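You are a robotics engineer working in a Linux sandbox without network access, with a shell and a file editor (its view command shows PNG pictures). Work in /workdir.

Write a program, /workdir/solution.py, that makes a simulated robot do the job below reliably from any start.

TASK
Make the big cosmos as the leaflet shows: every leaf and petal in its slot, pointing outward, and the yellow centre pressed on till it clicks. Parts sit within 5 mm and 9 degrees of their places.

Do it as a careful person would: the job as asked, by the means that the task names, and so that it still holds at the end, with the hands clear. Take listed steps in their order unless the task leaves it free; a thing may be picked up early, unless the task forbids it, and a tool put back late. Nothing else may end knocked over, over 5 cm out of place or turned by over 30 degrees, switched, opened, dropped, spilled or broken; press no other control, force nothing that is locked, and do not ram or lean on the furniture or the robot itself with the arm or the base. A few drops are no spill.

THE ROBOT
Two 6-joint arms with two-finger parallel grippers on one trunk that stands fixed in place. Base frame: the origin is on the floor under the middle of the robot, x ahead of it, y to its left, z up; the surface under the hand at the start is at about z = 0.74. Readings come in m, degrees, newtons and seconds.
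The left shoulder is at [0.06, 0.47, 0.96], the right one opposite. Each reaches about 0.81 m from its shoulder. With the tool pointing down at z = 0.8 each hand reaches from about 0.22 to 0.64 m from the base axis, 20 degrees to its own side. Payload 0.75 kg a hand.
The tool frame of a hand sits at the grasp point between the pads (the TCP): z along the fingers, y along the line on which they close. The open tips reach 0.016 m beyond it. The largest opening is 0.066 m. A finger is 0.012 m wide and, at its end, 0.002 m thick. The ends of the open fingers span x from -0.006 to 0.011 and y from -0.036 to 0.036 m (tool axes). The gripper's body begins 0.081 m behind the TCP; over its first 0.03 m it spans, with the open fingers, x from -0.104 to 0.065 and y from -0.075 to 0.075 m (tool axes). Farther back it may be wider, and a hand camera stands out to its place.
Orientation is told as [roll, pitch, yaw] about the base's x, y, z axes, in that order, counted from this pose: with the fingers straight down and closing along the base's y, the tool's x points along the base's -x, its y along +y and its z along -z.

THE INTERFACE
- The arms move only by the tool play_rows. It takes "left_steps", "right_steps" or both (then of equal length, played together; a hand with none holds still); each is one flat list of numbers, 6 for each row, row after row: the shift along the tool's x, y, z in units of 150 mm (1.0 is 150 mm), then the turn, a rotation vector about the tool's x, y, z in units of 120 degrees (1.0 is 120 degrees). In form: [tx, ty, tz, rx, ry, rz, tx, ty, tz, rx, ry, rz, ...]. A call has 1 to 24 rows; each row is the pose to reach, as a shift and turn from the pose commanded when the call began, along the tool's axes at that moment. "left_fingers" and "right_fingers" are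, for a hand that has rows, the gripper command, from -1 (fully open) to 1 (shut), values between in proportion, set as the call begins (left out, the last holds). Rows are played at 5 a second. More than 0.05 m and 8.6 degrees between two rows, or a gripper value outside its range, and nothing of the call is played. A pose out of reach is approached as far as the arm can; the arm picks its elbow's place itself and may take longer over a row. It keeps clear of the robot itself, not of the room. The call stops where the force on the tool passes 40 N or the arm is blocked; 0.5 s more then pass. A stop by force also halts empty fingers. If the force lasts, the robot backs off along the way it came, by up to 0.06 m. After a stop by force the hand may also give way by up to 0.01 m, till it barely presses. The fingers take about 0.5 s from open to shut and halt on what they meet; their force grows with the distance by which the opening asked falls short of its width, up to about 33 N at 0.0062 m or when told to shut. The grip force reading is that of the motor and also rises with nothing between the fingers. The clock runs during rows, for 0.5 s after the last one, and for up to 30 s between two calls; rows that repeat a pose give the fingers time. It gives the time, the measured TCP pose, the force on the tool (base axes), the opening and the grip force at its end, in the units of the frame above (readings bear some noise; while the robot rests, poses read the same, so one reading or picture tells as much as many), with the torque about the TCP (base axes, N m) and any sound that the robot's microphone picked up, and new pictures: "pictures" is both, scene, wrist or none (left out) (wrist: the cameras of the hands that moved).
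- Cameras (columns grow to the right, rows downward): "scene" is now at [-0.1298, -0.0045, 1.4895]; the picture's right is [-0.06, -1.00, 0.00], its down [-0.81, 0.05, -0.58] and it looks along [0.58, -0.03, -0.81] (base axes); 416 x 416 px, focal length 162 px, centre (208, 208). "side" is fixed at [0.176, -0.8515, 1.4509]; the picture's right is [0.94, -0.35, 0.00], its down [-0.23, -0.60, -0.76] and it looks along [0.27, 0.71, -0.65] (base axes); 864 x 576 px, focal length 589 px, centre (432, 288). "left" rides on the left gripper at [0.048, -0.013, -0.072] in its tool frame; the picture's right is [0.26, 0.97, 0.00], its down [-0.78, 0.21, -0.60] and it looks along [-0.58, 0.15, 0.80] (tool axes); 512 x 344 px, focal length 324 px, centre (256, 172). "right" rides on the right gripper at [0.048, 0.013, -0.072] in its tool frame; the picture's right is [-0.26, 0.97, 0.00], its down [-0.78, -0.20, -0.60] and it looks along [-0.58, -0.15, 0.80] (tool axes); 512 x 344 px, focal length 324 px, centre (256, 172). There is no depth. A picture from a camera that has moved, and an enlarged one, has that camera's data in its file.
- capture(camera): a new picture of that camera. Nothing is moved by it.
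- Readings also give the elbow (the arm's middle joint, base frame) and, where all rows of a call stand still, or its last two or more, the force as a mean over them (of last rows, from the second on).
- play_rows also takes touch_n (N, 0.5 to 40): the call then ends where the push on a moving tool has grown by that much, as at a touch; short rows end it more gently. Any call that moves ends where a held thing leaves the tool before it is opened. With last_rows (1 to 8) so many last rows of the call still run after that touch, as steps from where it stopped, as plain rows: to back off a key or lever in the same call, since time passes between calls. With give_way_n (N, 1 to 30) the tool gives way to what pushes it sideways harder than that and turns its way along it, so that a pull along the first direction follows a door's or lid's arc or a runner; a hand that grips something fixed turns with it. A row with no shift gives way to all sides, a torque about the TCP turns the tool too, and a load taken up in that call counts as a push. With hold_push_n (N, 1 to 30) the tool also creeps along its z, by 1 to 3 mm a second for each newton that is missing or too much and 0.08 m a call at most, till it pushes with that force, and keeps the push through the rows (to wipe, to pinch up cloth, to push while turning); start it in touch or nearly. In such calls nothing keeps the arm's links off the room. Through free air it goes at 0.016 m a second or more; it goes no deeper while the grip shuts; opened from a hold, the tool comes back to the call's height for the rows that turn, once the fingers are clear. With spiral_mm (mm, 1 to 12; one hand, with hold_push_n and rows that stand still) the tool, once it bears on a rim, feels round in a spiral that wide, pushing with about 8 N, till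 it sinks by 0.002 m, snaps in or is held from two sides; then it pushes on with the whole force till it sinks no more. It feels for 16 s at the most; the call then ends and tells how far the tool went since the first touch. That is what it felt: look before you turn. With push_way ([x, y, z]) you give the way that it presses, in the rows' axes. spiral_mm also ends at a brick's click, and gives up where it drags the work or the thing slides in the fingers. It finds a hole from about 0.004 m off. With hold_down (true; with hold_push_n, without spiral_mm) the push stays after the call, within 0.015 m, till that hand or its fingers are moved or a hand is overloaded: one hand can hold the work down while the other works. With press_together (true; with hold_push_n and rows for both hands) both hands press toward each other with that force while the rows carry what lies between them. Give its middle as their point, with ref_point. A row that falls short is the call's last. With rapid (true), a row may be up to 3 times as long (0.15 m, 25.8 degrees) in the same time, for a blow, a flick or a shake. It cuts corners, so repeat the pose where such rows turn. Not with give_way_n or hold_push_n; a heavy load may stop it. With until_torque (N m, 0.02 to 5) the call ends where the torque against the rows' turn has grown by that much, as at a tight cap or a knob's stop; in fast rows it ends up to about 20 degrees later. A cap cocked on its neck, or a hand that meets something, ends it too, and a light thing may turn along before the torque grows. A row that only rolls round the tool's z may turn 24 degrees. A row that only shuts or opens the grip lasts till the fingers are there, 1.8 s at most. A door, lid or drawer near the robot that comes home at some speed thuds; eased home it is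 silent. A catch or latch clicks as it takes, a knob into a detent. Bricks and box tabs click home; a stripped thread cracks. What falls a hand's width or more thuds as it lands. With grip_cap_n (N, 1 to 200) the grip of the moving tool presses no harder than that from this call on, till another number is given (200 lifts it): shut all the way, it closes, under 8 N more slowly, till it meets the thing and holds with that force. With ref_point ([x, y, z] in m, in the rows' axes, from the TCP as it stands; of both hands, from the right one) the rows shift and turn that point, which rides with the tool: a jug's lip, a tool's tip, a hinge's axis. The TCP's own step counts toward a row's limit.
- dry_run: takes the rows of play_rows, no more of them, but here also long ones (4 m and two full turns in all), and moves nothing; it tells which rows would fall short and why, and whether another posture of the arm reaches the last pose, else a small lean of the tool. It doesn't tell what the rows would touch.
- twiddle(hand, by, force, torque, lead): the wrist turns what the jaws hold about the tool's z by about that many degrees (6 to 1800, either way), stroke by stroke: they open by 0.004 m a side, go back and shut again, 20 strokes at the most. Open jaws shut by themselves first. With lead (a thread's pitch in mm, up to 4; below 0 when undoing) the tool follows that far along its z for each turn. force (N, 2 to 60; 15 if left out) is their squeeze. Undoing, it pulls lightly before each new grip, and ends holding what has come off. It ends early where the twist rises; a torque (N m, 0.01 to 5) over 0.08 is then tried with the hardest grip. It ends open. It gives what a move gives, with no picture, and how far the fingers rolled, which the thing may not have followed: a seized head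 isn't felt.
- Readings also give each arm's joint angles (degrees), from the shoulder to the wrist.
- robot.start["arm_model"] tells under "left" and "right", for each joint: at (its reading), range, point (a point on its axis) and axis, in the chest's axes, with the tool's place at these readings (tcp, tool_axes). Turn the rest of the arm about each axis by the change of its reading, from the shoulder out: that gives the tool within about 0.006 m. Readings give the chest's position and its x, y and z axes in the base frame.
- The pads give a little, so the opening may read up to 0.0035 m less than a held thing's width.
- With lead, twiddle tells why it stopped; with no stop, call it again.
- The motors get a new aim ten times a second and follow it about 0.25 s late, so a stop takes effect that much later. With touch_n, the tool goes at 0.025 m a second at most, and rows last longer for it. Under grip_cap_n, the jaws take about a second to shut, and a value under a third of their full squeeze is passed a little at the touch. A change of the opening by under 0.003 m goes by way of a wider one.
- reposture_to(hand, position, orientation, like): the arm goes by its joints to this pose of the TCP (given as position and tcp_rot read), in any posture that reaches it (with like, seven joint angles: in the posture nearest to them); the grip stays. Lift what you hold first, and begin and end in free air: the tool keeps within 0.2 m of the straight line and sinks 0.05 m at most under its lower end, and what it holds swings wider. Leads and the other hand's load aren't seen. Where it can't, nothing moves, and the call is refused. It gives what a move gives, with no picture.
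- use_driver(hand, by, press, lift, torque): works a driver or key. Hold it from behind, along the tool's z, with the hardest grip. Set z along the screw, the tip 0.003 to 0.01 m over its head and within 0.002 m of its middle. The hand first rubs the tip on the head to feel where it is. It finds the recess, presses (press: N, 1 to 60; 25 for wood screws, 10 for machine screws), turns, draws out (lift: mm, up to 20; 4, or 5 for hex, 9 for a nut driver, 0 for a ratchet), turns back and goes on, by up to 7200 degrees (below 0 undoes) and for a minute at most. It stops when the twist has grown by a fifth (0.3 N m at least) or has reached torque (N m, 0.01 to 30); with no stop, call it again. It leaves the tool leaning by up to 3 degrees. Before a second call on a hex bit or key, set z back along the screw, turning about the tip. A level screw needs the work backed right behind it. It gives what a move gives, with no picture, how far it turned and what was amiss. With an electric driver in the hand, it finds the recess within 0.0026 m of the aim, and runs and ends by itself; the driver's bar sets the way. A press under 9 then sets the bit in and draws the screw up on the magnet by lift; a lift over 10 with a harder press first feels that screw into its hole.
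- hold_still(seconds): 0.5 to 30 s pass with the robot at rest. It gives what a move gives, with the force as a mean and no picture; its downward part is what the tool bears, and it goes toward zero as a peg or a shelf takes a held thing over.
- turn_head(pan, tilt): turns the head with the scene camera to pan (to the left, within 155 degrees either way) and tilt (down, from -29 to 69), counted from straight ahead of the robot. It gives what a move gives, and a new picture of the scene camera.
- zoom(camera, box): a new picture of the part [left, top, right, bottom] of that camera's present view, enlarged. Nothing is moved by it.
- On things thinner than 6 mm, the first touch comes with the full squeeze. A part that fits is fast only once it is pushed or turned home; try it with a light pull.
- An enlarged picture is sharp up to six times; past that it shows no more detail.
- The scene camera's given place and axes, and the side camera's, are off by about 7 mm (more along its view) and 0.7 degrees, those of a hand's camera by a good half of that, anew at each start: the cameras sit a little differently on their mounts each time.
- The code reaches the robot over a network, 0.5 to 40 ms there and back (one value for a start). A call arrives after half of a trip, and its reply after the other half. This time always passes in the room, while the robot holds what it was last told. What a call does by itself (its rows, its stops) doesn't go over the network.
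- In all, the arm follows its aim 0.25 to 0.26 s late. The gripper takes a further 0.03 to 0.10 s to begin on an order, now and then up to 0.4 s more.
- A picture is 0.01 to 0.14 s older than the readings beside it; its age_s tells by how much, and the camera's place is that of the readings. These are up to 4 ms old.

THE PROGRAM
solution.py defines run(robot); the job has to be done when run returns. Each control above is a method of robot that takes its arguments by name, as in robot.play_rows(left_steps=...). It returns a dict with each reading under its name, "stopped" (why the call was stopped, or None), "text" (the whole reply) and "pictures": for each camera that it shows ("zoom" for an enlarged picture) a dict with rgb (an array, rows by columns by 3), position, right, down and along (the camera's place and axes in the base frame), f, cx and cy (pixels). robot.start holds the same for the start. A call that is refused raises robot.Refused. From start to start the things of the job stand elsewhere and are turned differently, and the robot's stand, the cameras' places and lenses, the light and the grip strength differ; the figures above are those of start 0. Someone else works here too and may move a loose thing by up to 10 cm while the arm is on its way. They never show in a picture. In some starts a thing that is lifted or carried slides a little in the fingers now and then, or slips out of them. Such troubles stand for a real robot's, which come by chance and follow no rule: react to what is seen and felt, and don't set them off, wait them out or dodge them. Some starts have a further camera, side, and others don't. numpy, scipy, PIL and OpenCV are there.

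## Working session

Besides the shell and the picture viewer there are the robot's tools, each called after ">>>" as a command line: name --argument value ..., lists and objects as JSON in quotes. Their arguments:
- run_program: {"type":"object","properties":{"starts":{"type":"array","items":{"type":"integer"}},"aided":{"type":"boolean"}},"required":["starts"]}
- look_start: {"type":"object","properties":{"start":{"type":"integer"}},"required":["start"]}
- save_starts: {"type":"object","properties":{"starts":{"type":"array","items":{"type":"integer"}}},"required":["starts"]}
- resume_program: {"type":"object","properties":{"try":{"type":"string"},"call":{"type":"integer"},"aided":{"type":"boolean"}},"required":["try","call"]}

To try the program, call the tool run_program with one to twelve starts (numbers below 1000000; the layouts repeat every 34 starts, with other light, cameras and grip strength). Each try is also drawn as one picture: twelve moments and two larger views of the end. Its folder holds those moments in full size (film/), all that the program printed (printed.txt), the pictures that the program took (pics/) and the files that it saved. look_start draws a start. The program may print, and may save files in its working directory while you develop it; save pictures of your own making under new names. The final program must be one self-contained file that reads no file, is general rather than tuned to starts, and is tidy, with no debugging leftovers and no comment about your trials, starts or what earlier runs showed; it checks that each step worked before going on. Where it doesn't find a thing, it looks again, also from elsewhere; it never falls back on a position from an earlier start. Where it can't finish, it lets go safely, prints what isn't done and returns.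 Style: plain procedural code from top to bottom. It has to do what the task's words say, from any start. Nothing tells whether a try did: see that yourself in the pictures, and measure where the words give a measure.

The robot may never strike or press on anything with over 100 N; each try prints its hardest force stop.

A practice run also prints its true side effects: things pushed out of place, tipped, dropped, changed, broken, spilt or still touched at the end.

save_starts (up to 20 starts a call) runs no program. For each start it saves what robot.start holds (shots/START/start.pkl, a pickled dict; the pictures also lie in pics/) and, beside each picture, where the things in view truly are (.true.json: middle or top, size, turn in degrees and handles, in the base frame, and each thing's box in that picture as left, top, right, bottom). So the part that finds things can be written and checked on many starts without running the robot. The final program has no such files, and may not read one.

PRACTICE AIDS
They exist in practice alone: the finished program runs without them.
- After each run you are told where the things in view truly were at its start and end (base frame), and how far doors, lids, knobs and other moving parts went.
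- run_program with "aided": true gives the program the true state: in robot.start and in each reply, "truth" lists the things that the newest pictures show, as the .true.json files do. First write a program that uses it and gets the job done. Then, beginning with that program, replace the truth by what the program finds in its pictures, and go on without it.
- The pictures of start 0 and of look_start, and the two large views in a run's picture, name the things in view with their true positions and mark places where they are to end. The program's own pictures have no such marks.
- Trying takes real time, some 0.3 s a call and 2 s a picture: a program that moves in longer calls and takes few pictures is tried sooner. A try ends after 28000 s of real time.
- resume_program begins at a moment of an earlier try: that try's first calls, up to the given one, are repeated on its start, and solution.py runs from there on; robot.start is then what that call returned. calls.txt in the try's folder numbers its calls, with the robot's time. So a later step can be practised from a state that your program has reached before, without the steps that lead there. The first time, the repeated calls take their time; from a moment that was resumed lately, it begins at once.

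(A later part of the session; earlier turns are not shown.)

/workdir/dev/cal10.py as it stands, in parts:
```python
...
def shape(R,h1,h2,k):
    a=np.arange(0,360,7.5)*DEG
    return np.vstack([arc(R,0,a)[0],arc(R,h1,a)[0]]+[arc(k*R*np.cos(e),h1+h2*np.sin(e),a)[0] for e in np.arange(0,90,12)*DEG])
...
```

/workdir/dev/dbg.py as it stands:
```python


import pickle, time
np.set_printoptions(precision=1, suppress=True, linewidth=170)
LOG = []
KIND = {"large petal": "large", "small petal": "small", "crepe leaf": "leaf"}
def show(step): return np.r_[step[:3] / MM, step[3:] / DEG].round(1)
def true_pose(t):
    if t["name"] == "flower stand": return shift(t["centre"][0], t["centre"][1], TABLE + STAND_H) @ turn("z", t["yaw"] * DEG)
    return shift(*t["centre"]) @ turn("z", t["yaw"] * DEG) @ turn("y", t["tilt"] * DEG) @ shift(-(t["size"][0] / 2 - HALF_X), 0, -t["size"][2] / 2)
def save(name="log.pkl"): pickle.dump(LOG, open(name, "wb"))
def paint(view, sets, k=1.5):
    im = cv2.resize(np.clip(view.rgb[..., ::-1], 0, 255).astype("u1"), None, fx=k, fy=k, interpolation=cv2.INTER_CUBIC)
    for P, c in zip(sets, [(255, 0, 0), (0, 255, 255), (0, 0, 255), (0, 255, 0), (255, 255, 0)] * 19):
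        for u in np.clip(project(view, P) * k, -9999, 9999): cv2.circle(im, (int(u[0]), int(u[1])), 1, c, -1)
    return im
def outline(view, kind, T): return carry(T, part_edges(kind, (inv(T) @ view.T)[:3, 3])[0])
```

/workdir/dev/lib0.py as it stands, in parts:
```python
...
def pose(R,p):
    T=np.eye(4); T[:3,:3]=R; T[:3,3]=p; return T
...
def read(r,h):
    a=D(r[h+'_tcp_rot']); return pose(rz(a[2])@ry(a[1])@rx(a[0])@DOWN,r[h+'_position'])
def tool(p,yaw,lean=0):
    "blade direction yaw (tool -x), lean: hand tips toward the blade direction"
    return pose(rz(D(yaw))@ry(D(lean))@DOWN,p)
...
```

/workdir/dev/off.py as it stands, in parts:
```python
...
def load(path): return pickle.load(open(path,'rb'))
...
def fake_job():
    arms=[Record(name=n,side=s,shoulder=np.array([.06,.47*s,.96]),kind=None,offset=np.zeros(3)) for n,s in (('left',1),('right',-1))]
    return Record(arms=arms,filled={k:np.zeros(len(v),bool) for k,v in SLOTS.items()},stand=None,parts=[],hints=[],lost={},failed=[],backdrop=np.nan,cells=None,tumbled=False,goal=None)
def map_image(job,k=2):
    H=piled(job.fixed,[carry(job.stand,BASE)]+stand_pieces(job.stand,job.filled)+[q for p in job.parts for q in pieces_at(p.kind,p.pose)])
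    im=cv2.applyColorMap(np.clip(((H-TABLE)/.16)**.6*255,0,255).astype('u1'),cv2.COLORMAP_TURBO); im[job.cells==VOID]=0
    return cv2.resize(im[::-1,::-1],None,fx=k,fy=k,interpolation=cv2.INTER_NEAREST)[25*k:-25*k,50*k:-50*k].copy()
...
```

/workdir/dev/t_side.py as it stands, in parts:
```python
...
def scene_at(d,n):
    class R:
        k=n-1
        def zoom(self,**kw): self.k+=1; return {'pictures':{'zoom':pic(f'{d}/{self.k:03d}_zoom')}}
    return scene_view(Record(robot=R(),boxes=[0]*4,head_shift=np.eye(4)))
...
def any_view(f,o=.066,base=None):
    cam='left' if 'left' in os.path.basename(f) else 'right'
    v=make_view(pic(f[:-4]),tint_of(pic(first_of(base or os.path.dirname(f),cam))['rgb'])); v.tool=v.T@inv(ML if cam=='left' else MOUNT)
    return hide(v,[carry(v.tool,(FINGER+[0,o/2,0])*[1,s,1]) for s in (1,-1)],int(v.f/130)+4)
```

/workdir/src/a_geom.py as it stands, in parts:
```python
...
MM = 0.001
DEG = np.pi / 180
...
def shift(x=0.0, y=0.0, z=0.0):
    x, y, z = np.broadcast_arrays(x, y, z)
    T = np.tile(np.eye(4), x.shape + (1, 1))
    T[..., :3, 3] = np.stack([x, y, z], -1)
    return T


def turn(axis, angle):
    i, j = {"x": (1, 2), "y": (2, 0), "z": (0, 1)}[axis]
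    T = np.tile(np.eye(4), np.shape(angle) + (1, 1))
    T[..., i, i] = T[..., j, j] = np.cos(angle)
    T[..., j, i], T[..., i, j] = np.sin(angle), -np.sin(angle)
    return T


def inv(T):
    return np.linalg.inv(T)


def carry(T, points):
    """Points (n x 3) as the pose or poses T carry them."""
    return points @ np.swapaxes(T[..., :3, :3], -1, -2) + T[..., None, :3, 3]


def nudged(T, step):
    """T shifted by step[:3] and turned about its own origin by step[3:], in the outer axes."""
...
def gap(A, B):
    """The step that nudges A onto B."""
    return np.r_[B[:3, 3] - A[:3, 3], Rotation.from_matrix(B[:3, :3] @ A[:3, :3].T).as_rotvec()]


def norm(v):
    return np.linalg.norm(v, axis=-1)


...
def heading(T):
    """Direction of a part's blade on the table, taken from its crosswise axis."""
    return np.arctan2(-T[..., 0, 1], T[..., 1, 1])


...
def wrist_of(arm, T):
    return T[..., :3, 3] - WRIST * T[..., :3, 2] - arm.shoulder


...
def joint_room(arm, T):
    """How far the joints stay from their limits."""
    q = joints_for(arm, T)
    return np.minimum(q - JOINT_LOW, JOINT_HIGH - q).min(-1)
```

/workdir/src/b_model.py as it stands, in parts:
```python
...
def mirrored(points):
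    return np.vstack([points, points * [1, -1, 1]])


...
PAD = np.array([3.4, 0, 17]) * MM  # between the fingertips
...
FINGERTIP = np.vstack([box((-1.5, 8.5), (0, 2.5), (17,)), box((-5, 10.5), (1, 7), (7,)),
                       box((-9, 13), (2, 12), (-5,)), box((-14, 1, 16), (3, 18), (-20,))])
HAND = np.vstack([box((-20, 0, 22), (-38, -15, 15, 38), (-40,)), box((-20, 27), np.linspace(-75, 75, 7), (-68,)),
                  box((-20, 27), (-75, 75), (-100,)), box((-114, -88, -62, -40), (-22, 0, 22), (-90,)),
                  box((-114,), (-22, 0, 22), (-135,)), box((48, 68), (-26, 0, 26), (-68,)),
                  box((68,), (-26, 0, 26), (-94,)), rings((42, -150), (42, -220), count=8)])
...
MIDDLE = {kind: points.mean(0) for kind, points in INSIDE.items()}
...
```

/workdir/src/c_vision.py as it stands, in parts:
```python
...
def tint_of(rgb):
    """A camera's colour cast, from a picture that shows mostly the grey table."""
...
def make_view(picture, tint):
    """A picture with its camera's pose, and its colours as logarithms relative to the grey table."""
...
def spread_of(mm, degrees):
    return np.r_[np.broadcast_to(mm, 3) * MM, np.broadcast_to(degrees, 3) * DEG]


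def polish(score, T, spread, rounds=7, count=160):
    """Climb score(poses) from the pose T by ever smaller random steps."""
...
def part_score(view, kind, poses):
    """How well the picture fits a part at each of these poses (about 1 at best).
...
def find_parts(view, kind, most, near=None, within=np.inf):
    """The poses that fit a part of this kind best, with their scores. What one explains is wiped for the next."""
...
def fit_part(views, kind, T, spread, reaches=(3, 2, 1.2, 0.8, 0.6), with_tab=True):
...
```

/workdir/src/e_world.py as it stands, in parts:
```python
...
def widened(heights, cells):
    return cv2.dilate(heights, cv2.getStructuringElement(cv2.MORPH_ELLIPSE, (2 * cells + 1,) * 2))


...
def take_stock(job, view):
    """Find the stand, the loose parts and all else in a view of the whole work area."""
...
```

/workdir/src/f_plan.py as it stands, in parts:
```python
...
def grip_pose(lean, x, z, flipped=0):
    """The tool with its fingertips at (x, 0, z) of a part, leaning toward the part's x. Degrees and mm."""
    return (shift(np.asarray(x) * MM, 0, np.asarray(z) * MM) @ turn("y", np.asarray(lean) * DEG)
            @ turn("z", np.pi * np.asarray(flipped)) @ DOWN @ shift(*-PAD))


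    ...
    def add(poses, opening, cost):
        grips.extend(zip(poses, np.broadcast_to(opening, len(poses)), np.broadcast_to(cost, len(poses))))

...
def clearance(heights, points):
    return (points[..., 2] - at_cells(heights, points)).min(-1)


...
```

View /workdir/tmp/a.png

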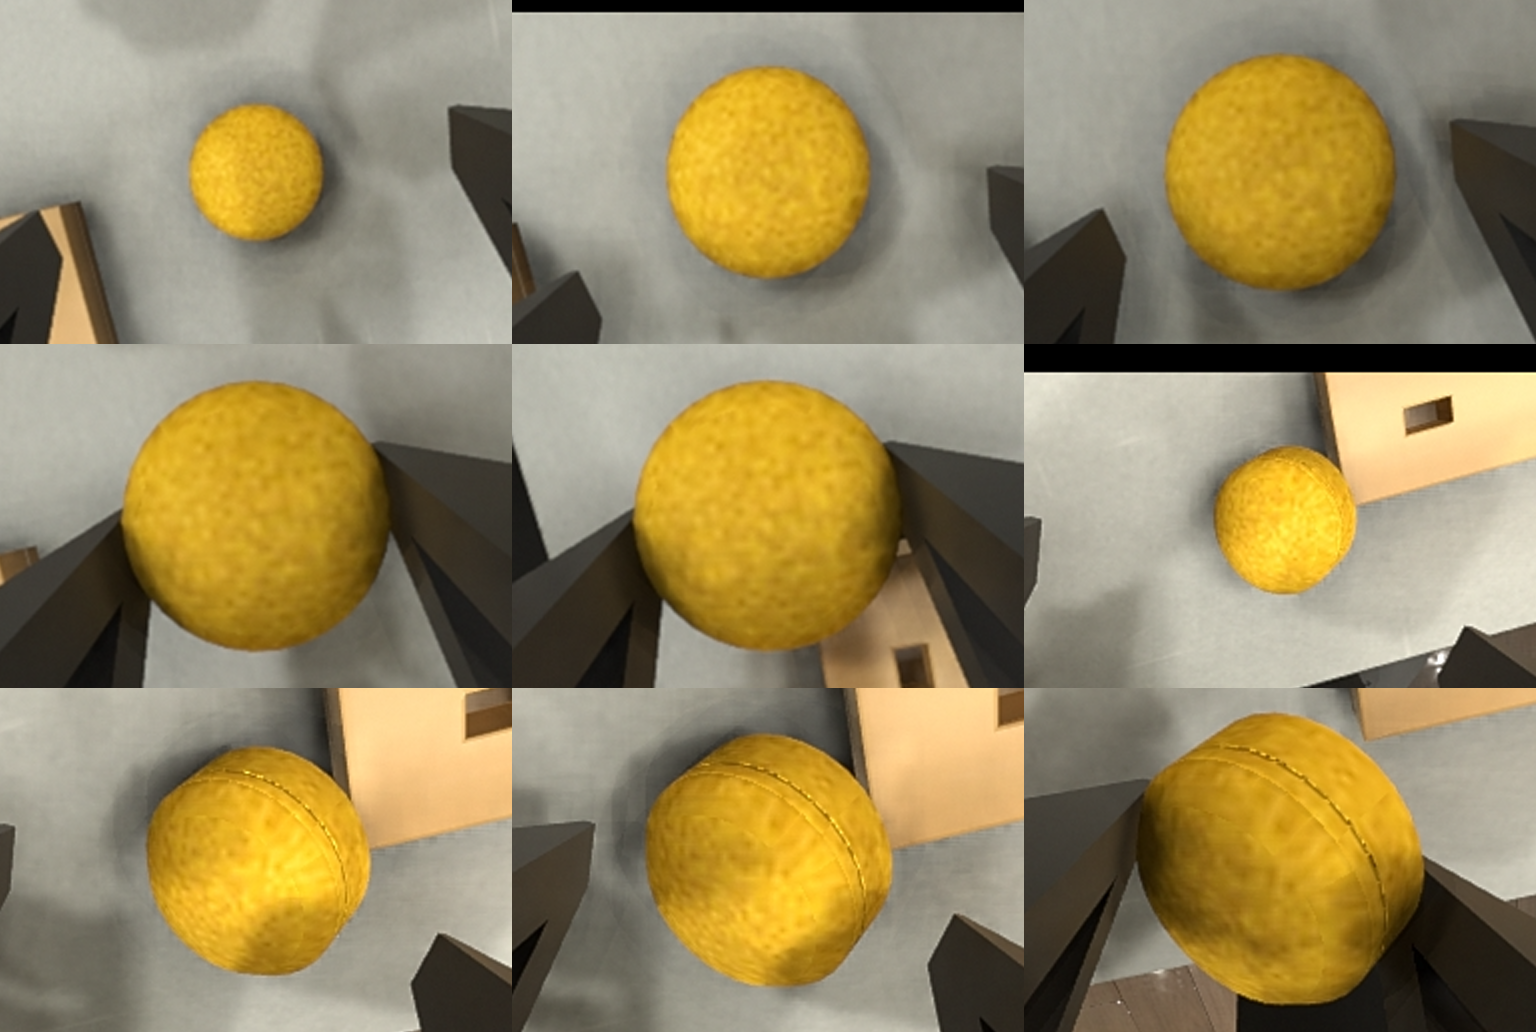

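```bash
cd /workdir; cat > tmp/t4.py <<'E'
exec(open('/workdir/dev/t_side.py').read())
files=[]
for D in sorted(glob.glob('keep/centres/*')):
    if D[-4:] in('3092','3093'): continue
    fs=sorted(glob.glob(D+'/*.png'),key=lambda f:int(os.path.basename(f).split('_')[0])); files+=[fs[-4],fs[-3],fs[-1]]
files+=['keep/p3093/862_right.png','keep/p3093/864_right.png']+[f'keep/p3093/{n}_left.png' for n in(890,892,894,896)]
for f in files:
    v=any_view(f,.038); T0=shift(*(v.tool@shift(*PAD))[:3,3]-[0,0,.004])@turn('z',heading(v.tool))
    out=[]
    tilts=[(0,0)]+[(r*np.cos(a),r*np.sin(a)) for r in(12,24) for a in np.arange(8)*np.pi/4]
    t0=time.time()
    T1=polish(lambda P:part_score(v,'centre',P),T0,spread_of(4,0),8,250)[0]
    mid=shift(*MIDDLE['centre'])
    for a,b in tilts:
        T=T1@mid@nudged(np.eye(4),np.r_[0,0,0,a,b,0]*DEG)@inv(mid)
        T,met=fit_part([v],'centre',T,spread_of(2.5,5 if a==b==0 else 15),(4,3,2,1.2,.8,.5,.4)); out.append((met,gap(np.eye(4),inv(T0)@T)))
    k=int(np.argmax([m for m,_ in out]))
    print(f[-22:],f'nominal {out[0][0]:.2f}',show(out[0][1]).round(),f'best {out[k][0]:.2f}',show(out[k][1]).round(),f'{time.time()-t0:.1f}s')
E
python tmp/t4.py
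```

```text
res/3061/811_right.png nominal 0.57 [  6.  -2. -11.  -0.   0.  -0.] best 1.00 [  9.  -4.  -5. -16. -12.  -0.] 0.2s
res/3061/813_right.png nominal 0.45 [  9.  -0. -19.   0.  -0.   0.] best 0.58 [  4.  -4. -21. -15.  12.   0.] 0.2s
res/3061/817_right.png nominal 0.44 [ 10.  -2. -14.  -0.  -0.  -0.] best 0.96 [  9.  -3.  -5. -14. -12.  -0.] 0.2s
res/3064/947_right.png nominal 1.00 [-0. -1.  4. -0. -0.  0.] best 1.00 [-0. -1.  4. -0. -0.  0.] 0.2s
res/3064/949_right.png nominal 0.89 [ 0. -2.  4.  0. -1. -0.] best 0.97 [-0. -1.  5.  4.  3. -0.] 0.2s
res/3064/953_right.png nominal 0.96 [ 0. -1.  4. -0. -0. -0.] best 1.00 [-0. -1.  4.  3.  3. -1.] 0.2s
res/3069/994_right.png nominal 0.54 [  2.  -2. -10.   0.   1.  -0.] best 0.58 [ 1. -4. -9. -6.  6.  0.] 0.2s
res/3069/997_right.png nominal 0.93 [ 4. -2. -1.  0. -1. -0.] best 0.94 [ 4. -0.  0.  6. -2. -2.] 0.2s
es/3069/1001_right.png nominal 0.41 [  4.  -0. -13.   0.   0.   0.] best 0.47 [  7.   3. -12.  16. -16.   1.] 0.2s
res/3073/903_right.png nominal 0.36 [ 1.  0. -3. -0.  1. -0.] best 0.91 [-2.  3.  2. -5.  3.  2.] 0.2s
res/3073/906_right.png nominal 0.83 [-2.  3.  2.  1. -0. -0.] best 0.88 [-2.  3.  2.  8. -1.  0.] 0.3s
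res/3073/910_right.png nominal 0.87 [-2.  3.  2.  2. -1.  0.] best 0.94 [-2.  3.  2.  5.  3.  0.] 0.2s
es/3075/1274_right.png nominal 1.00 [ 1. -2. -2.  0. -2. -0.] best 1.00 [ 1. -2. -2.  0. -2. -0.] 0.2s
es/3075/1277_right.png nominal 0.97 [ 1. -2. -2. -2.  1.  0.] best 0.97 [ 1. -2. -2. -2.  1. -0.] 0.2s
es/3075/1281_right.png nominal 0.94 [ 0. -2. -2. -1.  2.  0.] best 0.97 [ 0. -2. -2. -0.  3.  0.] 0.2s
res/3076/963_right.png nominal 1.00 [ 2. -0.  1. -0.  1. -0.] best 1.00 [ 2. -0.  1. -0.  1. -0.] 0.2s
res/3076/965_right.png nominal 0.88 [ 1. -0.  2.  0.  1.  0.] best 0.96 [  4.  -3.   3. -19. -14.  -4.] 0.3s
res/3076/969_right.png nominal 0.84 [ 2. -0.  1. -1. -1.  0.] best 0.92 [ 2. -0.  1. -2. -4. -0.] 0.3s
es/3081/1043_right.png nominal 0.96 [ 5.  2.  3. -0.  1. -0.] best 1.00 [  8.   0.   5. -14. -14.  -0.] 0.2s
es/3081/1047_right.png nominal 0.42 [ 10.  -5. -16.  -0.  -1.  -0.] best 0.62 [ 8. -1. -9. 20. 14. -2.] 0.2s
es/3081/1051_right.png nominal 0.92 [ 5.  2.  4. -0.  0. -0.] best 0.97 [  7.  -0.   5. -16. -16.  -0.] 0.2s
es/3085/1118_right.png nominal 0.41 [ 2. -2. -3. -1.  1.  0.] best 0.67 [ -2.  -5.  -5. -16.  20.  -1.] 0.2s
es/3085/1120_right.png nominal 0.74 [ 0. -1. -1. -1. -0. -0.] best 0.75 [-2. -1.  2. -8. 17.  2.] 0.2s
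es/3085/1124_right.png nominal 0.57 [-3. -2. -5. -0.  0. -0.] best 0.74 [ -3.  -2.  -4.  -2. -14.  -2.] 0.2s
res/3088/739_right.png nominal 0.40 [ 6.  1. -6.  0. -1.  0.] best 0.75 [  3.  -4.  -6. -15.  17.   1.] 0.2s
res/3088/742_right.png nominal 1.00 [-1. -2.  2. -0. -1.  0.] best 1.00 [-1. -2.  2. -0. -1.  0.] 0.2s
res/3088/746_right.png nominal 0.42 [ 2.  0. -9. -0. -0. -0.] best 0.60 [ -0.  -2.  -8. -16.  15.   0.] 0.2s
es/3091/1190_right.png nominal 1.00 [ 9.  3. -3.  1. -2.  0.] best 1.00 [ 9.  3. -3.  1. -2.  0.] 0.2s
es/3091/1192_right.png nominal 0.37 [ 12.  -1. -14.  -0.  -1.  -0.] best 0.69 [ 9.  2. -6. 17. 12. -2.] 0.3s
es/3091/1196_right.png nominal 0.97 [ 8.  2. -4. -1.  2.  0.] best 1.00 [ 8.  2. -4.  1.  4.  1.] 0.3s
ep/p3093/862_right.png nominal 0.42 [ -0.   1. -23.  -0.  -0.   0.] best 0.69 [  2.  -1. -21. -11. -11.   1.] 0.3s
ep/p3093/864_right.png nominal 1.00 [ 3.  3. -4. -0.  0. -0.] best 1.00 [ 3.  3. -4. -0.  0. -0.] 0.2s
eep/p3093/890_left.png nominal 0.55 [ 1.  7.  2.  1. -0. -0.] best 0.62 [  3.   9.   0.  17. -16.   2.] 0.2s
eep/p3093/892_left.png nominal 0.76 [ 3.  8.  0.  1.  0. -0.] best 0.76 [ 3.  8.  0.  1.  0. -0.] 0.2s
eep/p3093/894_left.png nominal 0.28 [-4.  2.  7. -0.  0. -0.] best 1.00 [-5.  6.  7. 39. 12.  2.] 0.3s
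eep/p3093/896_left.png nominal 0.33 [-4.  4.  5. -0.  0. -0.] best 0.53 [-8.  6.  9. 12.  7.  1.] 0.2s
```

```bash
cd /workdir; ls keep/p3092 | grep zoom.png | sort -n | tr '\n' ' ' | cut -c1-900; ls -t tmp/*.py | head -8; grep -l 3092 tmp/*.py dev/*.py
```

```text
005_zoom.png 006_zoom.png 007_zoom.png 008_zoom.png 029_zoom.png 030_zoom.png 031_zoom.png 032_zoom.png 088_zoom.png 171_zoom.png 190_zoom.png 191_zoom.png 192_zoom.png 193_zoom.png 214_zoom.png 215_zoom.png 216_zoom.png 217_zoom.png 240_zoom.png 277_zoom.png 312_zoom.png 347_zoom.png 387_zoom.png 422_zoom.png 456_zoom.png 541_zoom.png 542_zoom.png 543_zoom.png 544_zoom.png 563_zoom.png 564_zoom.png 565_zoom.png 566_zoom.png 567_zoom.png 568_zoom.png 569_zoom.png 570_zoom.png 574_zoom.png 575_zoom.png 576_zoom.png 577_zoom.png 594_zoom.png 595_zoom.png 596_zoom.png 597_zoom.png 598_zoom.png 599_zoom.png 600_zoom.png 601_zoom.png 607_zoom.png 608_zoom.png 609_zoom.png 610_zoom.png 634_zoom.png 648_zoom.png 649_zoom.png 650_zoom.png 651_zoom.png 673_zoom.png 706_zoom.png 761_zoom.png 821_zoom.png 855_zoom.png 856_zoom.png 857_zoom.png 858_zoom.png 924_zoom.png 942_zoom.png 943_zoom.png 944
tmp/t4.py
tmp/t3.py
tmp/t2.py
tmp/t1.py
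tmp/e18.py
tmp/e17.py
tmp/lim2.py
tmp/e16.py
tmp/t4.py
```

```bash
cd /workdir; python - <<'E'
import glob,re
for f in sorted(glob.glob('runs/0[3-4]*/dev.txt')):
    for l in open(f):
        if 'INSERT centre' in l:
            print(f[5:-8],re.findall(r'held #\d+ ([\d.]+)',l),re.findall(r'PRESS => (\w+)',l),re.findall(r'sunk (\[.*?\])',l))
E
```

```text
031_start37 ['0.97', '1.0', '1.0'] [] ['[ 0.9  0.3 -5. ]']
031_start41 ['0.97', '0.9', '0.97'] [] ['[ 0.1 -0.6 -0.8]']
031_start43 ['1.0', '0.97', '1.0'] [] ['[ 0.3 -0.3 -6. ]']
031_start45 ['0.96', '0.96', '0.85'] [] ['[-0.   0.  -3.9]']
031_start47 ['1.0', '1.0', '0.97'] [] ['[ 0.4  0.1 -3.1]']
031_start49 ['0.93', '0.97', '1.0'] [] ['[-0.1  0.  -2.2]']
031_start53 ['0.89', '1.0', '1.0'] [] ['[-0.1 -0.4 -5.9]']
031_start69 ['0.96', '0.85', '0.93'] [] ['[ 0.1 -0.1 -0.7]']
031_start72 ['0.94', '0.97', '0.97'] [] ['[-0.2 -0.7 -5.1]']
031_start74 ['1.0', '1.0', '1.0'] [] ['[ 0.3  0.6 -2.7]']
031_start84 ['0.96', '0.89', '0.96'] [] ['[ 0.  -0.5 -2.3]']
031_start86 ['0.93', '1.0', '0.93'] [] ['[ 0.   0.3 -7.5]']
035_start20 ['1.0', '1.0', '0.97'] [] ['[-0.3  0.4 -1.9]']
035_start21 ['0.97', '0.91', '0.97'] [] ['[ 0.3  0.2 -4.5]']
035_start22 ['1.0', '1.0', '1.0'] [] ['[-0.  -0.7 -6.2]']
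035_start23 ['0.97', '1.0', '1.0'] [] ['[-0.8  0.4 -7.5]']
035_start24 ['0.96', '1.0', '1.0'] [] ['[ 1.7 -0.1 -3.7]']
035_start26 ['0.96', '0.96', '1.0'] [] ['[ 0.5  0.9 -1.4]']
035_start27 ['1.0', '1.0', '1.0'] [] ['[-0.1 -0.7 -0.7]']
035_start28 ['1.0', '1.0', '0.92'] [] ['[-0.5 -1.  -3.3]']
035_start29 ['1.0', '1.0', '0.97'] [] ['[ 0.   0.5 -5.4]']
035_start30 ['1.0', '1.0', '1.0'] [] ['[ 0.1  0.2 -2.6]']
036_start54 ['1.0', '0.94', '1.0'] [] ['[-0.1  0.3 -6.4]']
036_start55 ['0.97', '1.0', '1.0'] [] ['[-0.4 -0.8 -3.3]']
036_start56 ['1.0', '1.0', '0.97'] [] ['[ 1.1 -1.  -2.7]']
036_start57 ['0.94', '0.91', '0.94'] [] ['[-0.1 -0.6 -3.3]']
036_start58 ['0.97', '1.0', '1.0'] [] ['[ 0.3  1.  -1. ]']
036_start59 ['0.97', '1.0', '1.0'] [] ['[ 0.2  0.1 -6.6]']
036_start60 ['1.0', '0.94', '0.94'] [] ['[-0.3  0.7 -4.3]']
036_start61 ['0.97', '0.97', '0.97'] [] ['[-0.3 -0.8 -1.6]']
036_start62 ['1.0', '1.0', '0.97'] [] ['[-0.1  0.4 -4.2]']
036_start63 ['0.97', '0.94', '0.97'] [] ['[ 0.2  0.3 -5. ]']
036_start64 ['0.97', '0.94', '0.92'] [] ['[ 0.1 -0.7 -4.9]']
036_start65 ['0.93', '1.0', '0.93'] [] ['[-0.7  0.3 -1. ]']
038_start103 ['0.96', '0.96', '0.96'] [] ['[-0.6 -0.4 -4.9]']
038_start106 ['1.0', '1.0', '1.0'] [] ['[-0.7  1.1 -3.2]']
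038_start108 ['1.0', '1.0', '1.0'] [] ['[-0.  -0.2 -2.6]']
038_start118 ['1.0', '1.0', '1.0'] [] ['[ 0.6  0.8 -0.6]']
038_start120 ['1.0', '1.0', '0.97'] [] ['[-0.5 -0.7 -6.2]']
038_start79 ['1.0', '1.0', '0.93'] [] ['[-0.2  0.  -1.1]']
038_start81 ['0.97', '1.0', '1.0'] [] ['[ 0.6 -0.1 -6.9]']
038_start83 ['1.0', '1.0', '1.0'] [] ['[ 0.3 -0.3 -6.1]']
038_start85 ['1.0', '0.93', '0.96'] [] ['[-0.5  0.7 -1. ]']
038_start87 ['1.0', '1.0', '0.85'] [] ['[-0.1  0.1 -5.9]']
038_start92 ['0.81', '1.0', '0.89'] [] ['[-0.1 -0.9 -5.1]']
038_start93 ['0.97', '1.0', '0.97'] [] ['[ 0.5 -0.2 -3.6]']
043_start2055 ['1.0', '1.0', '0.97'] [] ['[ 0.7  1.1 -4.5]']
```

```bash
cd /workdir; cat > tmp/t5.py <<'E'
exec(open('/workdir/dev/t_side.py').read())
d='keep/p3092'
if not os.path.exists('tmp/j3092.pkl'):
    job=fake_job(); take_stock(job,scene_at(d,5))
    for k in('leaf','large','small'): job.filled[k][:]=True
    job.stand=None; job.parts=[]; take_stock(job,scene_at(d,942)); pickle.dump(job,open('tmp/j3092.pkl','wb'))
job=load('tmp/j3092.pkl'); job.slack=0
p=job.parts[0]; print(job.stand[:3,3]/MM,p.kind,p.pose[:3,3]/MM,p.score)
ground=Record(fine=job.fixed, wide=widened(job.fixed, 3), flower=0 * job.fixed)
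for arm in job.arms:
  toward=np.arctan2(*(p.pose[:3,3]-arm.shoulder)[1::-1]); print(arm.name,toward/DEG)
  for lean in(-35,-39,-43,-47,-52):
    row=[]
    for da in(-15,0,15):
        T=p.pose@turn('z',toward+da*DEG)@grip_pose(lean,-4*np.sin(lean*DEG),4)
        tips=carry(T,mirrored(FINGERTIP+[0,.028,0]))
        row.append(f"w{norm(wrist_of(arm,T)):.3f} j{joint_room(arm,T)/DEG:.1f} tip{clearance(ground.fine,tips)/MM+8:.0f} hand{clearance(ground.wide,carry(T,HAND))/MM-3:.0f}")
    print(lean,' | '.join(row))
im=map_image(job,3); v=scene_at(d,942); s=np.clip(v.rgb[...,::-1],0,255).astype('u1')[:,292:292+im.shape[1]]
cv2.imwrite('tmp/a.png',np.vstack([im,s]))
E
python tmp/t5.py
```

```text
[471.2 162.4 865. ] centre [651.6 -22.3 740.3] 0.9831928730010986
left -39.762528503153156
-35 w0.657 j-14.9 tip9 hand34 | w0.652 j-14.9 tip9 hand34 | w0.657 j-14.9 tip9 hand34
-39 w0.646 j-15.7 tip9 hand27 | w0.641 j-15.8 tip9 hand27 | w0.646 j-15.7 tip9 hand27
-43 w0.636 j-16.7 tip9 hand20 | w0.630 j-16.7 tip9 hand20 | w0.636 j-16.7 tip9 hand20
-47 w0.627 j-17.7 tip8 hand12 | w0.621 j-17.8 tip8 hand12 | w0.627 j-17.7 tip9 hand13
-52 w0.617 j-19.1 tip8 hand3 | w0.610 j-19.2 tip8 hand3 | w0.617 j-19.1 tip8 hand3
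right 37.116907740952975
-35 w0.629 j-15.0 tip9 hand34 | w0.624 j-15.1 tip9 hand34 | w0.629 j-15.0 tip9 hand34
-39 w0.618 j-15.9 tip9 hand27 | w0.613 j-15.9 tip9 hand27 | w0.618 j-15.9 tip9 hand27
-43 w0.608 j-16.9 tip9 hand20 | w0.602 j-10.9 tip9 hand19 | w0.608 j-16.9 tip9 hand20
-47 w0.599 j-9.6 tip8 hand12 | w0.593 j-6.3 tip8 hand10 | w0.599 j-9.7 tip8 hand12
-52 w0.589 j-6.2 tip8 hand-1 | w0.582 j-3.7 tip8 hand-1 | w0.590 j-6.3 tip8 hand3
```

View /workdir/tmp/a.png

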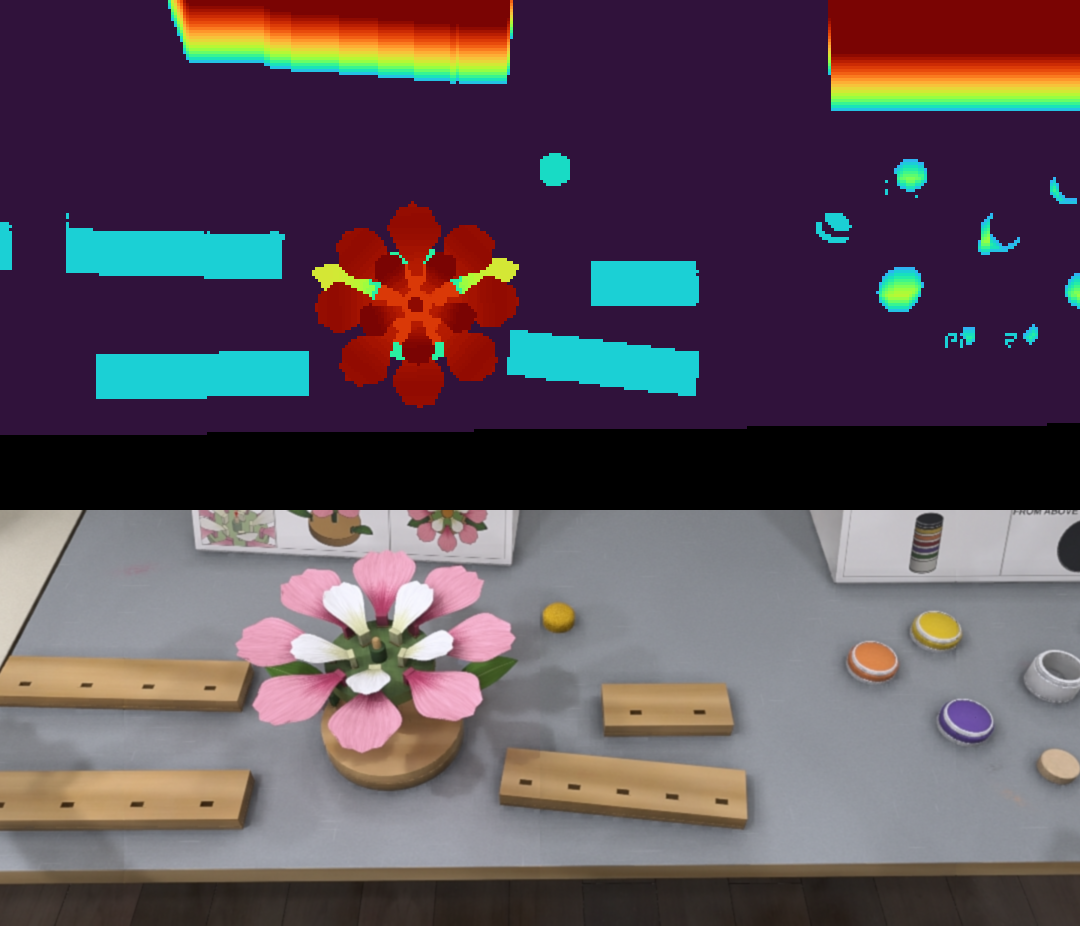

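```bash
cd /workdir; ls shots | tr '\n' ' '; python - <<'E'
import json,glob,pickle,numpy as np,os
for s in sorted(map(int,os.listdir('shots'))):
    f=f'shots/{s}/pics/000_scene.true.json'
    if not os.path.exists(f): continue
    t=json.load(open(f)); t=t['things'] if isinstance(t,dict) else t
    for x in t:
        if 'centre' in x['name']:
            p=np.array(x.get('middle',x.get('top'))); print(s,p,round(min(np.hypot(p[0]-.06,p[1]-k*.47) for k in(1,-1)),3),end=' | ')
m=pickle.load(open('shots/0/start.pkl','rb'))['arm_model']['right']; print(); print(m)
E
grep -h "TAKE.*centre" runs/0[3-4]*/dev.txt | cut -c1-130 | sort -t w -k3 | awk '{print}' | grep -E "w0.5[6-9]" | head -20
```

```text
0 1 10 11 12 13 14 15 16 17 18 19 2 2055 3 340 341 342 343 344 345 346 347 348 349 350 351 352 353 354 355 356 357 358 359 374 375 376 377 378 379 380 381 382 383 384 385 386 387 388 389 390 391 392 393 4 5 6 69 7 8 9 
{'at': [43.04, 16.87, 0.0, 81.05, 0.03, 83.03, 42.75], 'range': [[-175.0, 175.0], [-104.0, 70.0], [0.0, 0.0], [2.0, 178.0], [-175.0, 175.0], [-105.0, 126.0], [-175.0, 175.0]], 'point': [[0.06, -0.47, -0.0481], [0.06, -0.47, 0.0], [0.06, -0.47, 0.0], [0.1653, -0.3717, 0.2698], [0.3101, -0.2365, 0.2423], [0.3824, -0.1689, 0.2285], [0.3811, -0.17, 0.1238]], 'axis': [[0.0, 0.0, 1.0], [-0.6825, 0.7309, 0.0], [0.0, 0.0, 0.0], [-0.6825, 0.7309, 0.0], [0.7239, 0.676, -0.1377], [-0.6824, 0.7309, 0.0006], [-0.0125, -0.0108, -0.9999]], 'slides': [False, False, False, False, False, False, False], 'tcp': [0.38, -0.1711, 0.0288], 'tool_axes': [[-0.9999, -0.0041, 0.0117], [-0.0043, 0.9999, -0.0108], [-0.0117, -0.0108, -0.9999]]}
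[648s/393] TAKE left centre [312. -32.] up[ 0  0 99] grip58 -0f[0. 0. 4.] askew0 cost1.40 w0.562 see #64 [0.98] [ 4. -4. -0.  0.  
[856s/505] TAKE right centre [569. -19.] up[ 0  0 99] grip13 -31[2.  1.1 4. ] askew0 cost1.85 w0.564 see #97 [0.71] [10.  1.  1.  
[732s/451] TAKE right centre [615.  -9.] up[ 0  0 99] grip15 -48[2.7 1.6 4. ] askew0 cost2.96 w0.565 see #100 [0.74] [-4. -1.  2. 
[2167s/1365] TAKE right centre [624. -46.] up[ 0  0 99] grip14 -39[2.4 1.4 4. ] askew0 cost2.11 w0.567 see #274 [0.76] [ 7. -4.  2
[2372s/1492] TAKE right centre [ 684. -139.] up[ 0  0 99] grip14 -39[2.4 1.4 4. ] askew0 cost2.12 w0.567 see #301 [0.99] [-16.   9
[2059s/1254] TAKE right centre [ 690. -205.] up[-1  0 99] grip13 -31[2.  1.1 4. ] askew0 cost1.81 w0.569 see #274 [0.79] [-11.  -5
[1774s/1179] TAKE right centre [618. -36.] up[ 0  0 99] grip14 -39[2.4 1.4 4. ] askew0 cost2.15 w0.569 see #275 [0.93] [-2.  3.  2
[2222s/1581] TAKE right centre [ 662. -212.] up[ 0  0 99] grip48 -25f[ 1.7 -0.   4. ] askew0 cost0.66 w0.572 see #359 [0.99] [-3. 
[2591s/1499] TAKE right centre [ 674. -151.] up[ 0  0 99] grip13 -31[2.  1.1 4. ] askew0 cost1.93 w0.575 see #289 [0.99] [-4.  5. 
[1891s/1313] TAKE left centre [538.  72.] up[ 0  0 99] grip33 -6f[ 0.4 -0.7  4. ] askew0 cost1.62 w0.578 see #283 [0.78] [7. 1. 1.
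```

>>> save_starts --starts '[3092,3093,32]'

```text
shots/3092: start.pkl, pics/000_scene.true.json, pics/000_right.true.json, pics/000_left.true.json, pics/000_side.true.json
shots/3093: start.pkl, pics/000_scene.true.json, pics/000_right.true.json, pics/000_left.true.json, pics/000_side.true.json
shots/32: start.pkl, pics/000_scene.true.json, pics/000_right.true.json, pics/000_left.true.json, pics/000_side.true.json
```

```bash
cd /workdir; python - <<'E'
import json,glob,pickle,numpy as np,os
names=set()
for s in sorted(map(int,os.listdir('shots'))):
    got={}
    for f in glob.glob(f'shots/{s}/pics/000_*.true.json'):
        t=json.load(open(f)); t=t['things'] if isinstance(t,dict) else t
        for x in t:
            names.add(x['name'])
            if 'cent' in x['name'] or 'stand' in x['name']: got[x['name']]=np.array(x.get('middle',x.get('top')))
    for n,p in got.items():
        if 'cent' in n or s in(32,3092): print(s,s%34,n,p,round(min(np.hypot(p[0]-.06,p[1]-k*.47) for k in(1,-1)),3))
print(names)
E
cat > tmp/t6.py <<'E'
exec(open('/workdir/dev/t_side.py').read())
ims=[]
for s in (32,3092):
    p=load(f'shots/{s}/start.pkl')['pictures']['scene']; v=make_view(p,tint_of(p['rgb']))
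    print(s,[((T[:3,3]/MM).round(),round(sc,2)) for T,sc in find_parts(v,'centre',2)])
    ims.append(cv2.resize(p['rgb'][130:300,80:340,::-1],None,fx=3,fy=3,interpolation=cv2.INTER_CUBIC))
cv2.imwrite('tmp/a.png',np.hstack(ims))
E
python tmp/t6.py; cat runs/037_start32/printed.txt
```

```text
32 []
3092 []
the fingers missed the large part
the fingers missed the large partTraceback (most recent call last):
  File "<stdin>", line 11, in <module>
  File "<stdin>", line 11, in <genexpr>
IndexError: too many indices for array: array is 0-dimensional, but 1 were indexed
```

View /workdir/tmp/a.png

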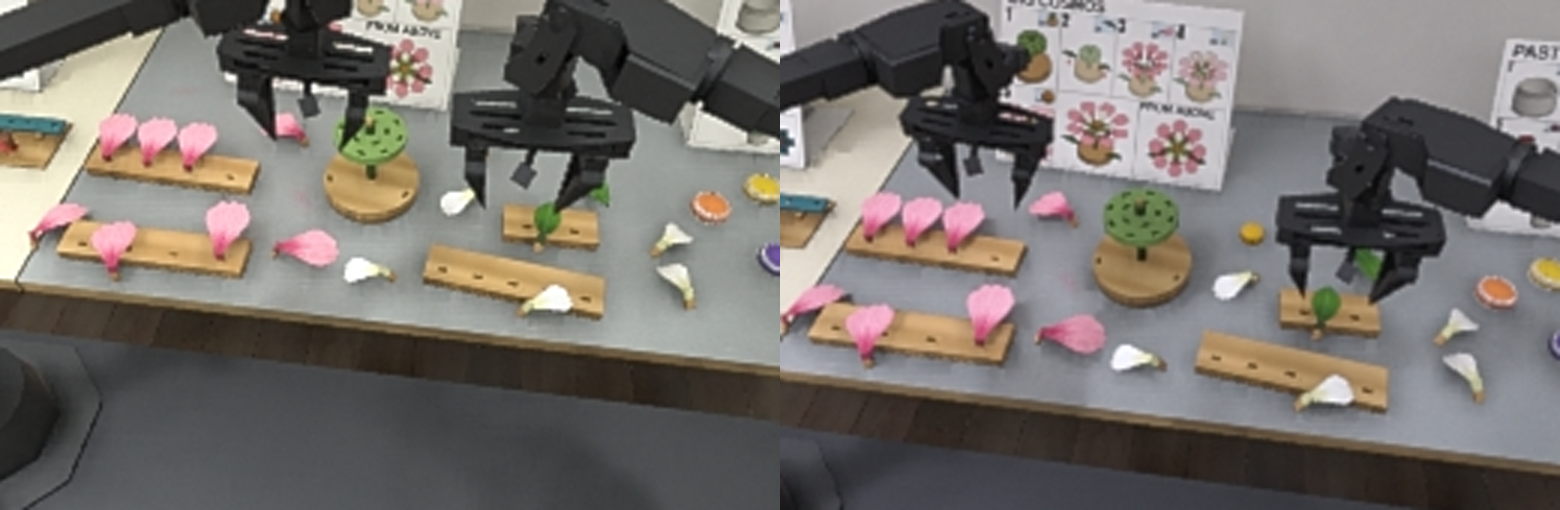

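```bash
cd /workdir; python - <<'E'
import json,glob,pickle,numpy as np,os
seen=set()
for s in sorted(map(int,os.listdir('shots'))):
    got={}
    for f in glob.glob(f'shots/{s}/pics/000_*.true.json'):
        t=json.load(open(f)); t=t['things'] if isinstance(t,dict) else t
        for x in t:
            if 'cent' in x['name'] or 'flower stand' in x['name']: got[x['name']]=x
    for n,x in got.items():
        p=[v for k,v in x.items() if isinstance(v,list) and len(v)==3][0]
        if ('cent' in n and s%34 not in seen) or s in(32,3092): seen.add(s%34); print(s,s%34,n,p,round(min(np.hypot(p[0]-.06,p[1]-k*.47) for k in(1,-1)),3))
E
```

```text
32 32 flower stand [0.54, 0.132, 0.816] 0.587
3092 32 flower stand [0.54, 0.132, 0.816] 0.587
```

```bash
cd /workdir; python - <<'E'
import json,glob,pickle,numpy as np,os
seen=set(); names=set()
for s in sorted(map(int,os.listdir('shots'))):
    got={}
    for f in glob.glob(f'shots/{s}/pics/000_*.true.json'):
        t=json.load(open(f)); t=t['things'] if isinstance(t,dict) else t
        for x in t: names.add(x['name']); got[x['name']]=x
    for n,x in got.items():
        if 'yellow' in n.lower() and (s%34 not in seen or s in(32,3092)):
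            p=[v for k,v in x.items() if isinstance(v,list) and len(v)==3][0]
            seen.add(s%34); print(s,s%34,n,p,round(min(np.hypot(p[0]-.06,p[1]-k*.47) for k in(1,-1)),3))
print(names)
E
grep -n "KIND" dev/dbg.py | head -3; ls runs/037_start32; grep -h -A2 "TAKE right centre \[615" runs/0*/dev.txt | cut -c1-700
```

```text
{'small petal', 'crepe leaf', 'flower stand', 'large petal'}
6:KIND = {"large petal": "large", "small petal": "small", "crepe leaf": "leaf"}
calls.txt
film.png
printed.txt
solution.py
[732s/451] TAKE right centre [615.  -9.] up[ 0  0 99] grip15 -48[2.7 1.6 4. ] askew0 cost2.96 w0.565 see #100 [0.74] [-4. -1.  2.  0.  0.  0.] 
      [[ [] aim [ 44.4  54.   73.7 -81.7   9.9  90.7] lag [-0.   0.2 -0.6 -5.3  0.1  5.4] sag [-0.2 -0.5  0.4 -0.4 -1.5  0.5] ]] fol #101 0.33 [ 0. -7. -3.  3.  0. -0.] 
      [[ [] aim [ 42.5  57.5  70.4 -93.5   7.6 103.8] lag [-0.1  0.4 -0.7 -5.3  0.2  4.9] sag [-0.2 -0.5  0.  -1.  -0.6  1. ] ]] fol #102 0.28 [ 1. -0.  1.  1.  0.  0.] at [-0.7  0.1 -1.1] shut37.9 held #103 0.63 -49[1.9 1.3 5.3] d [-0.7 -0.2  1.1  0.4]    @318
```

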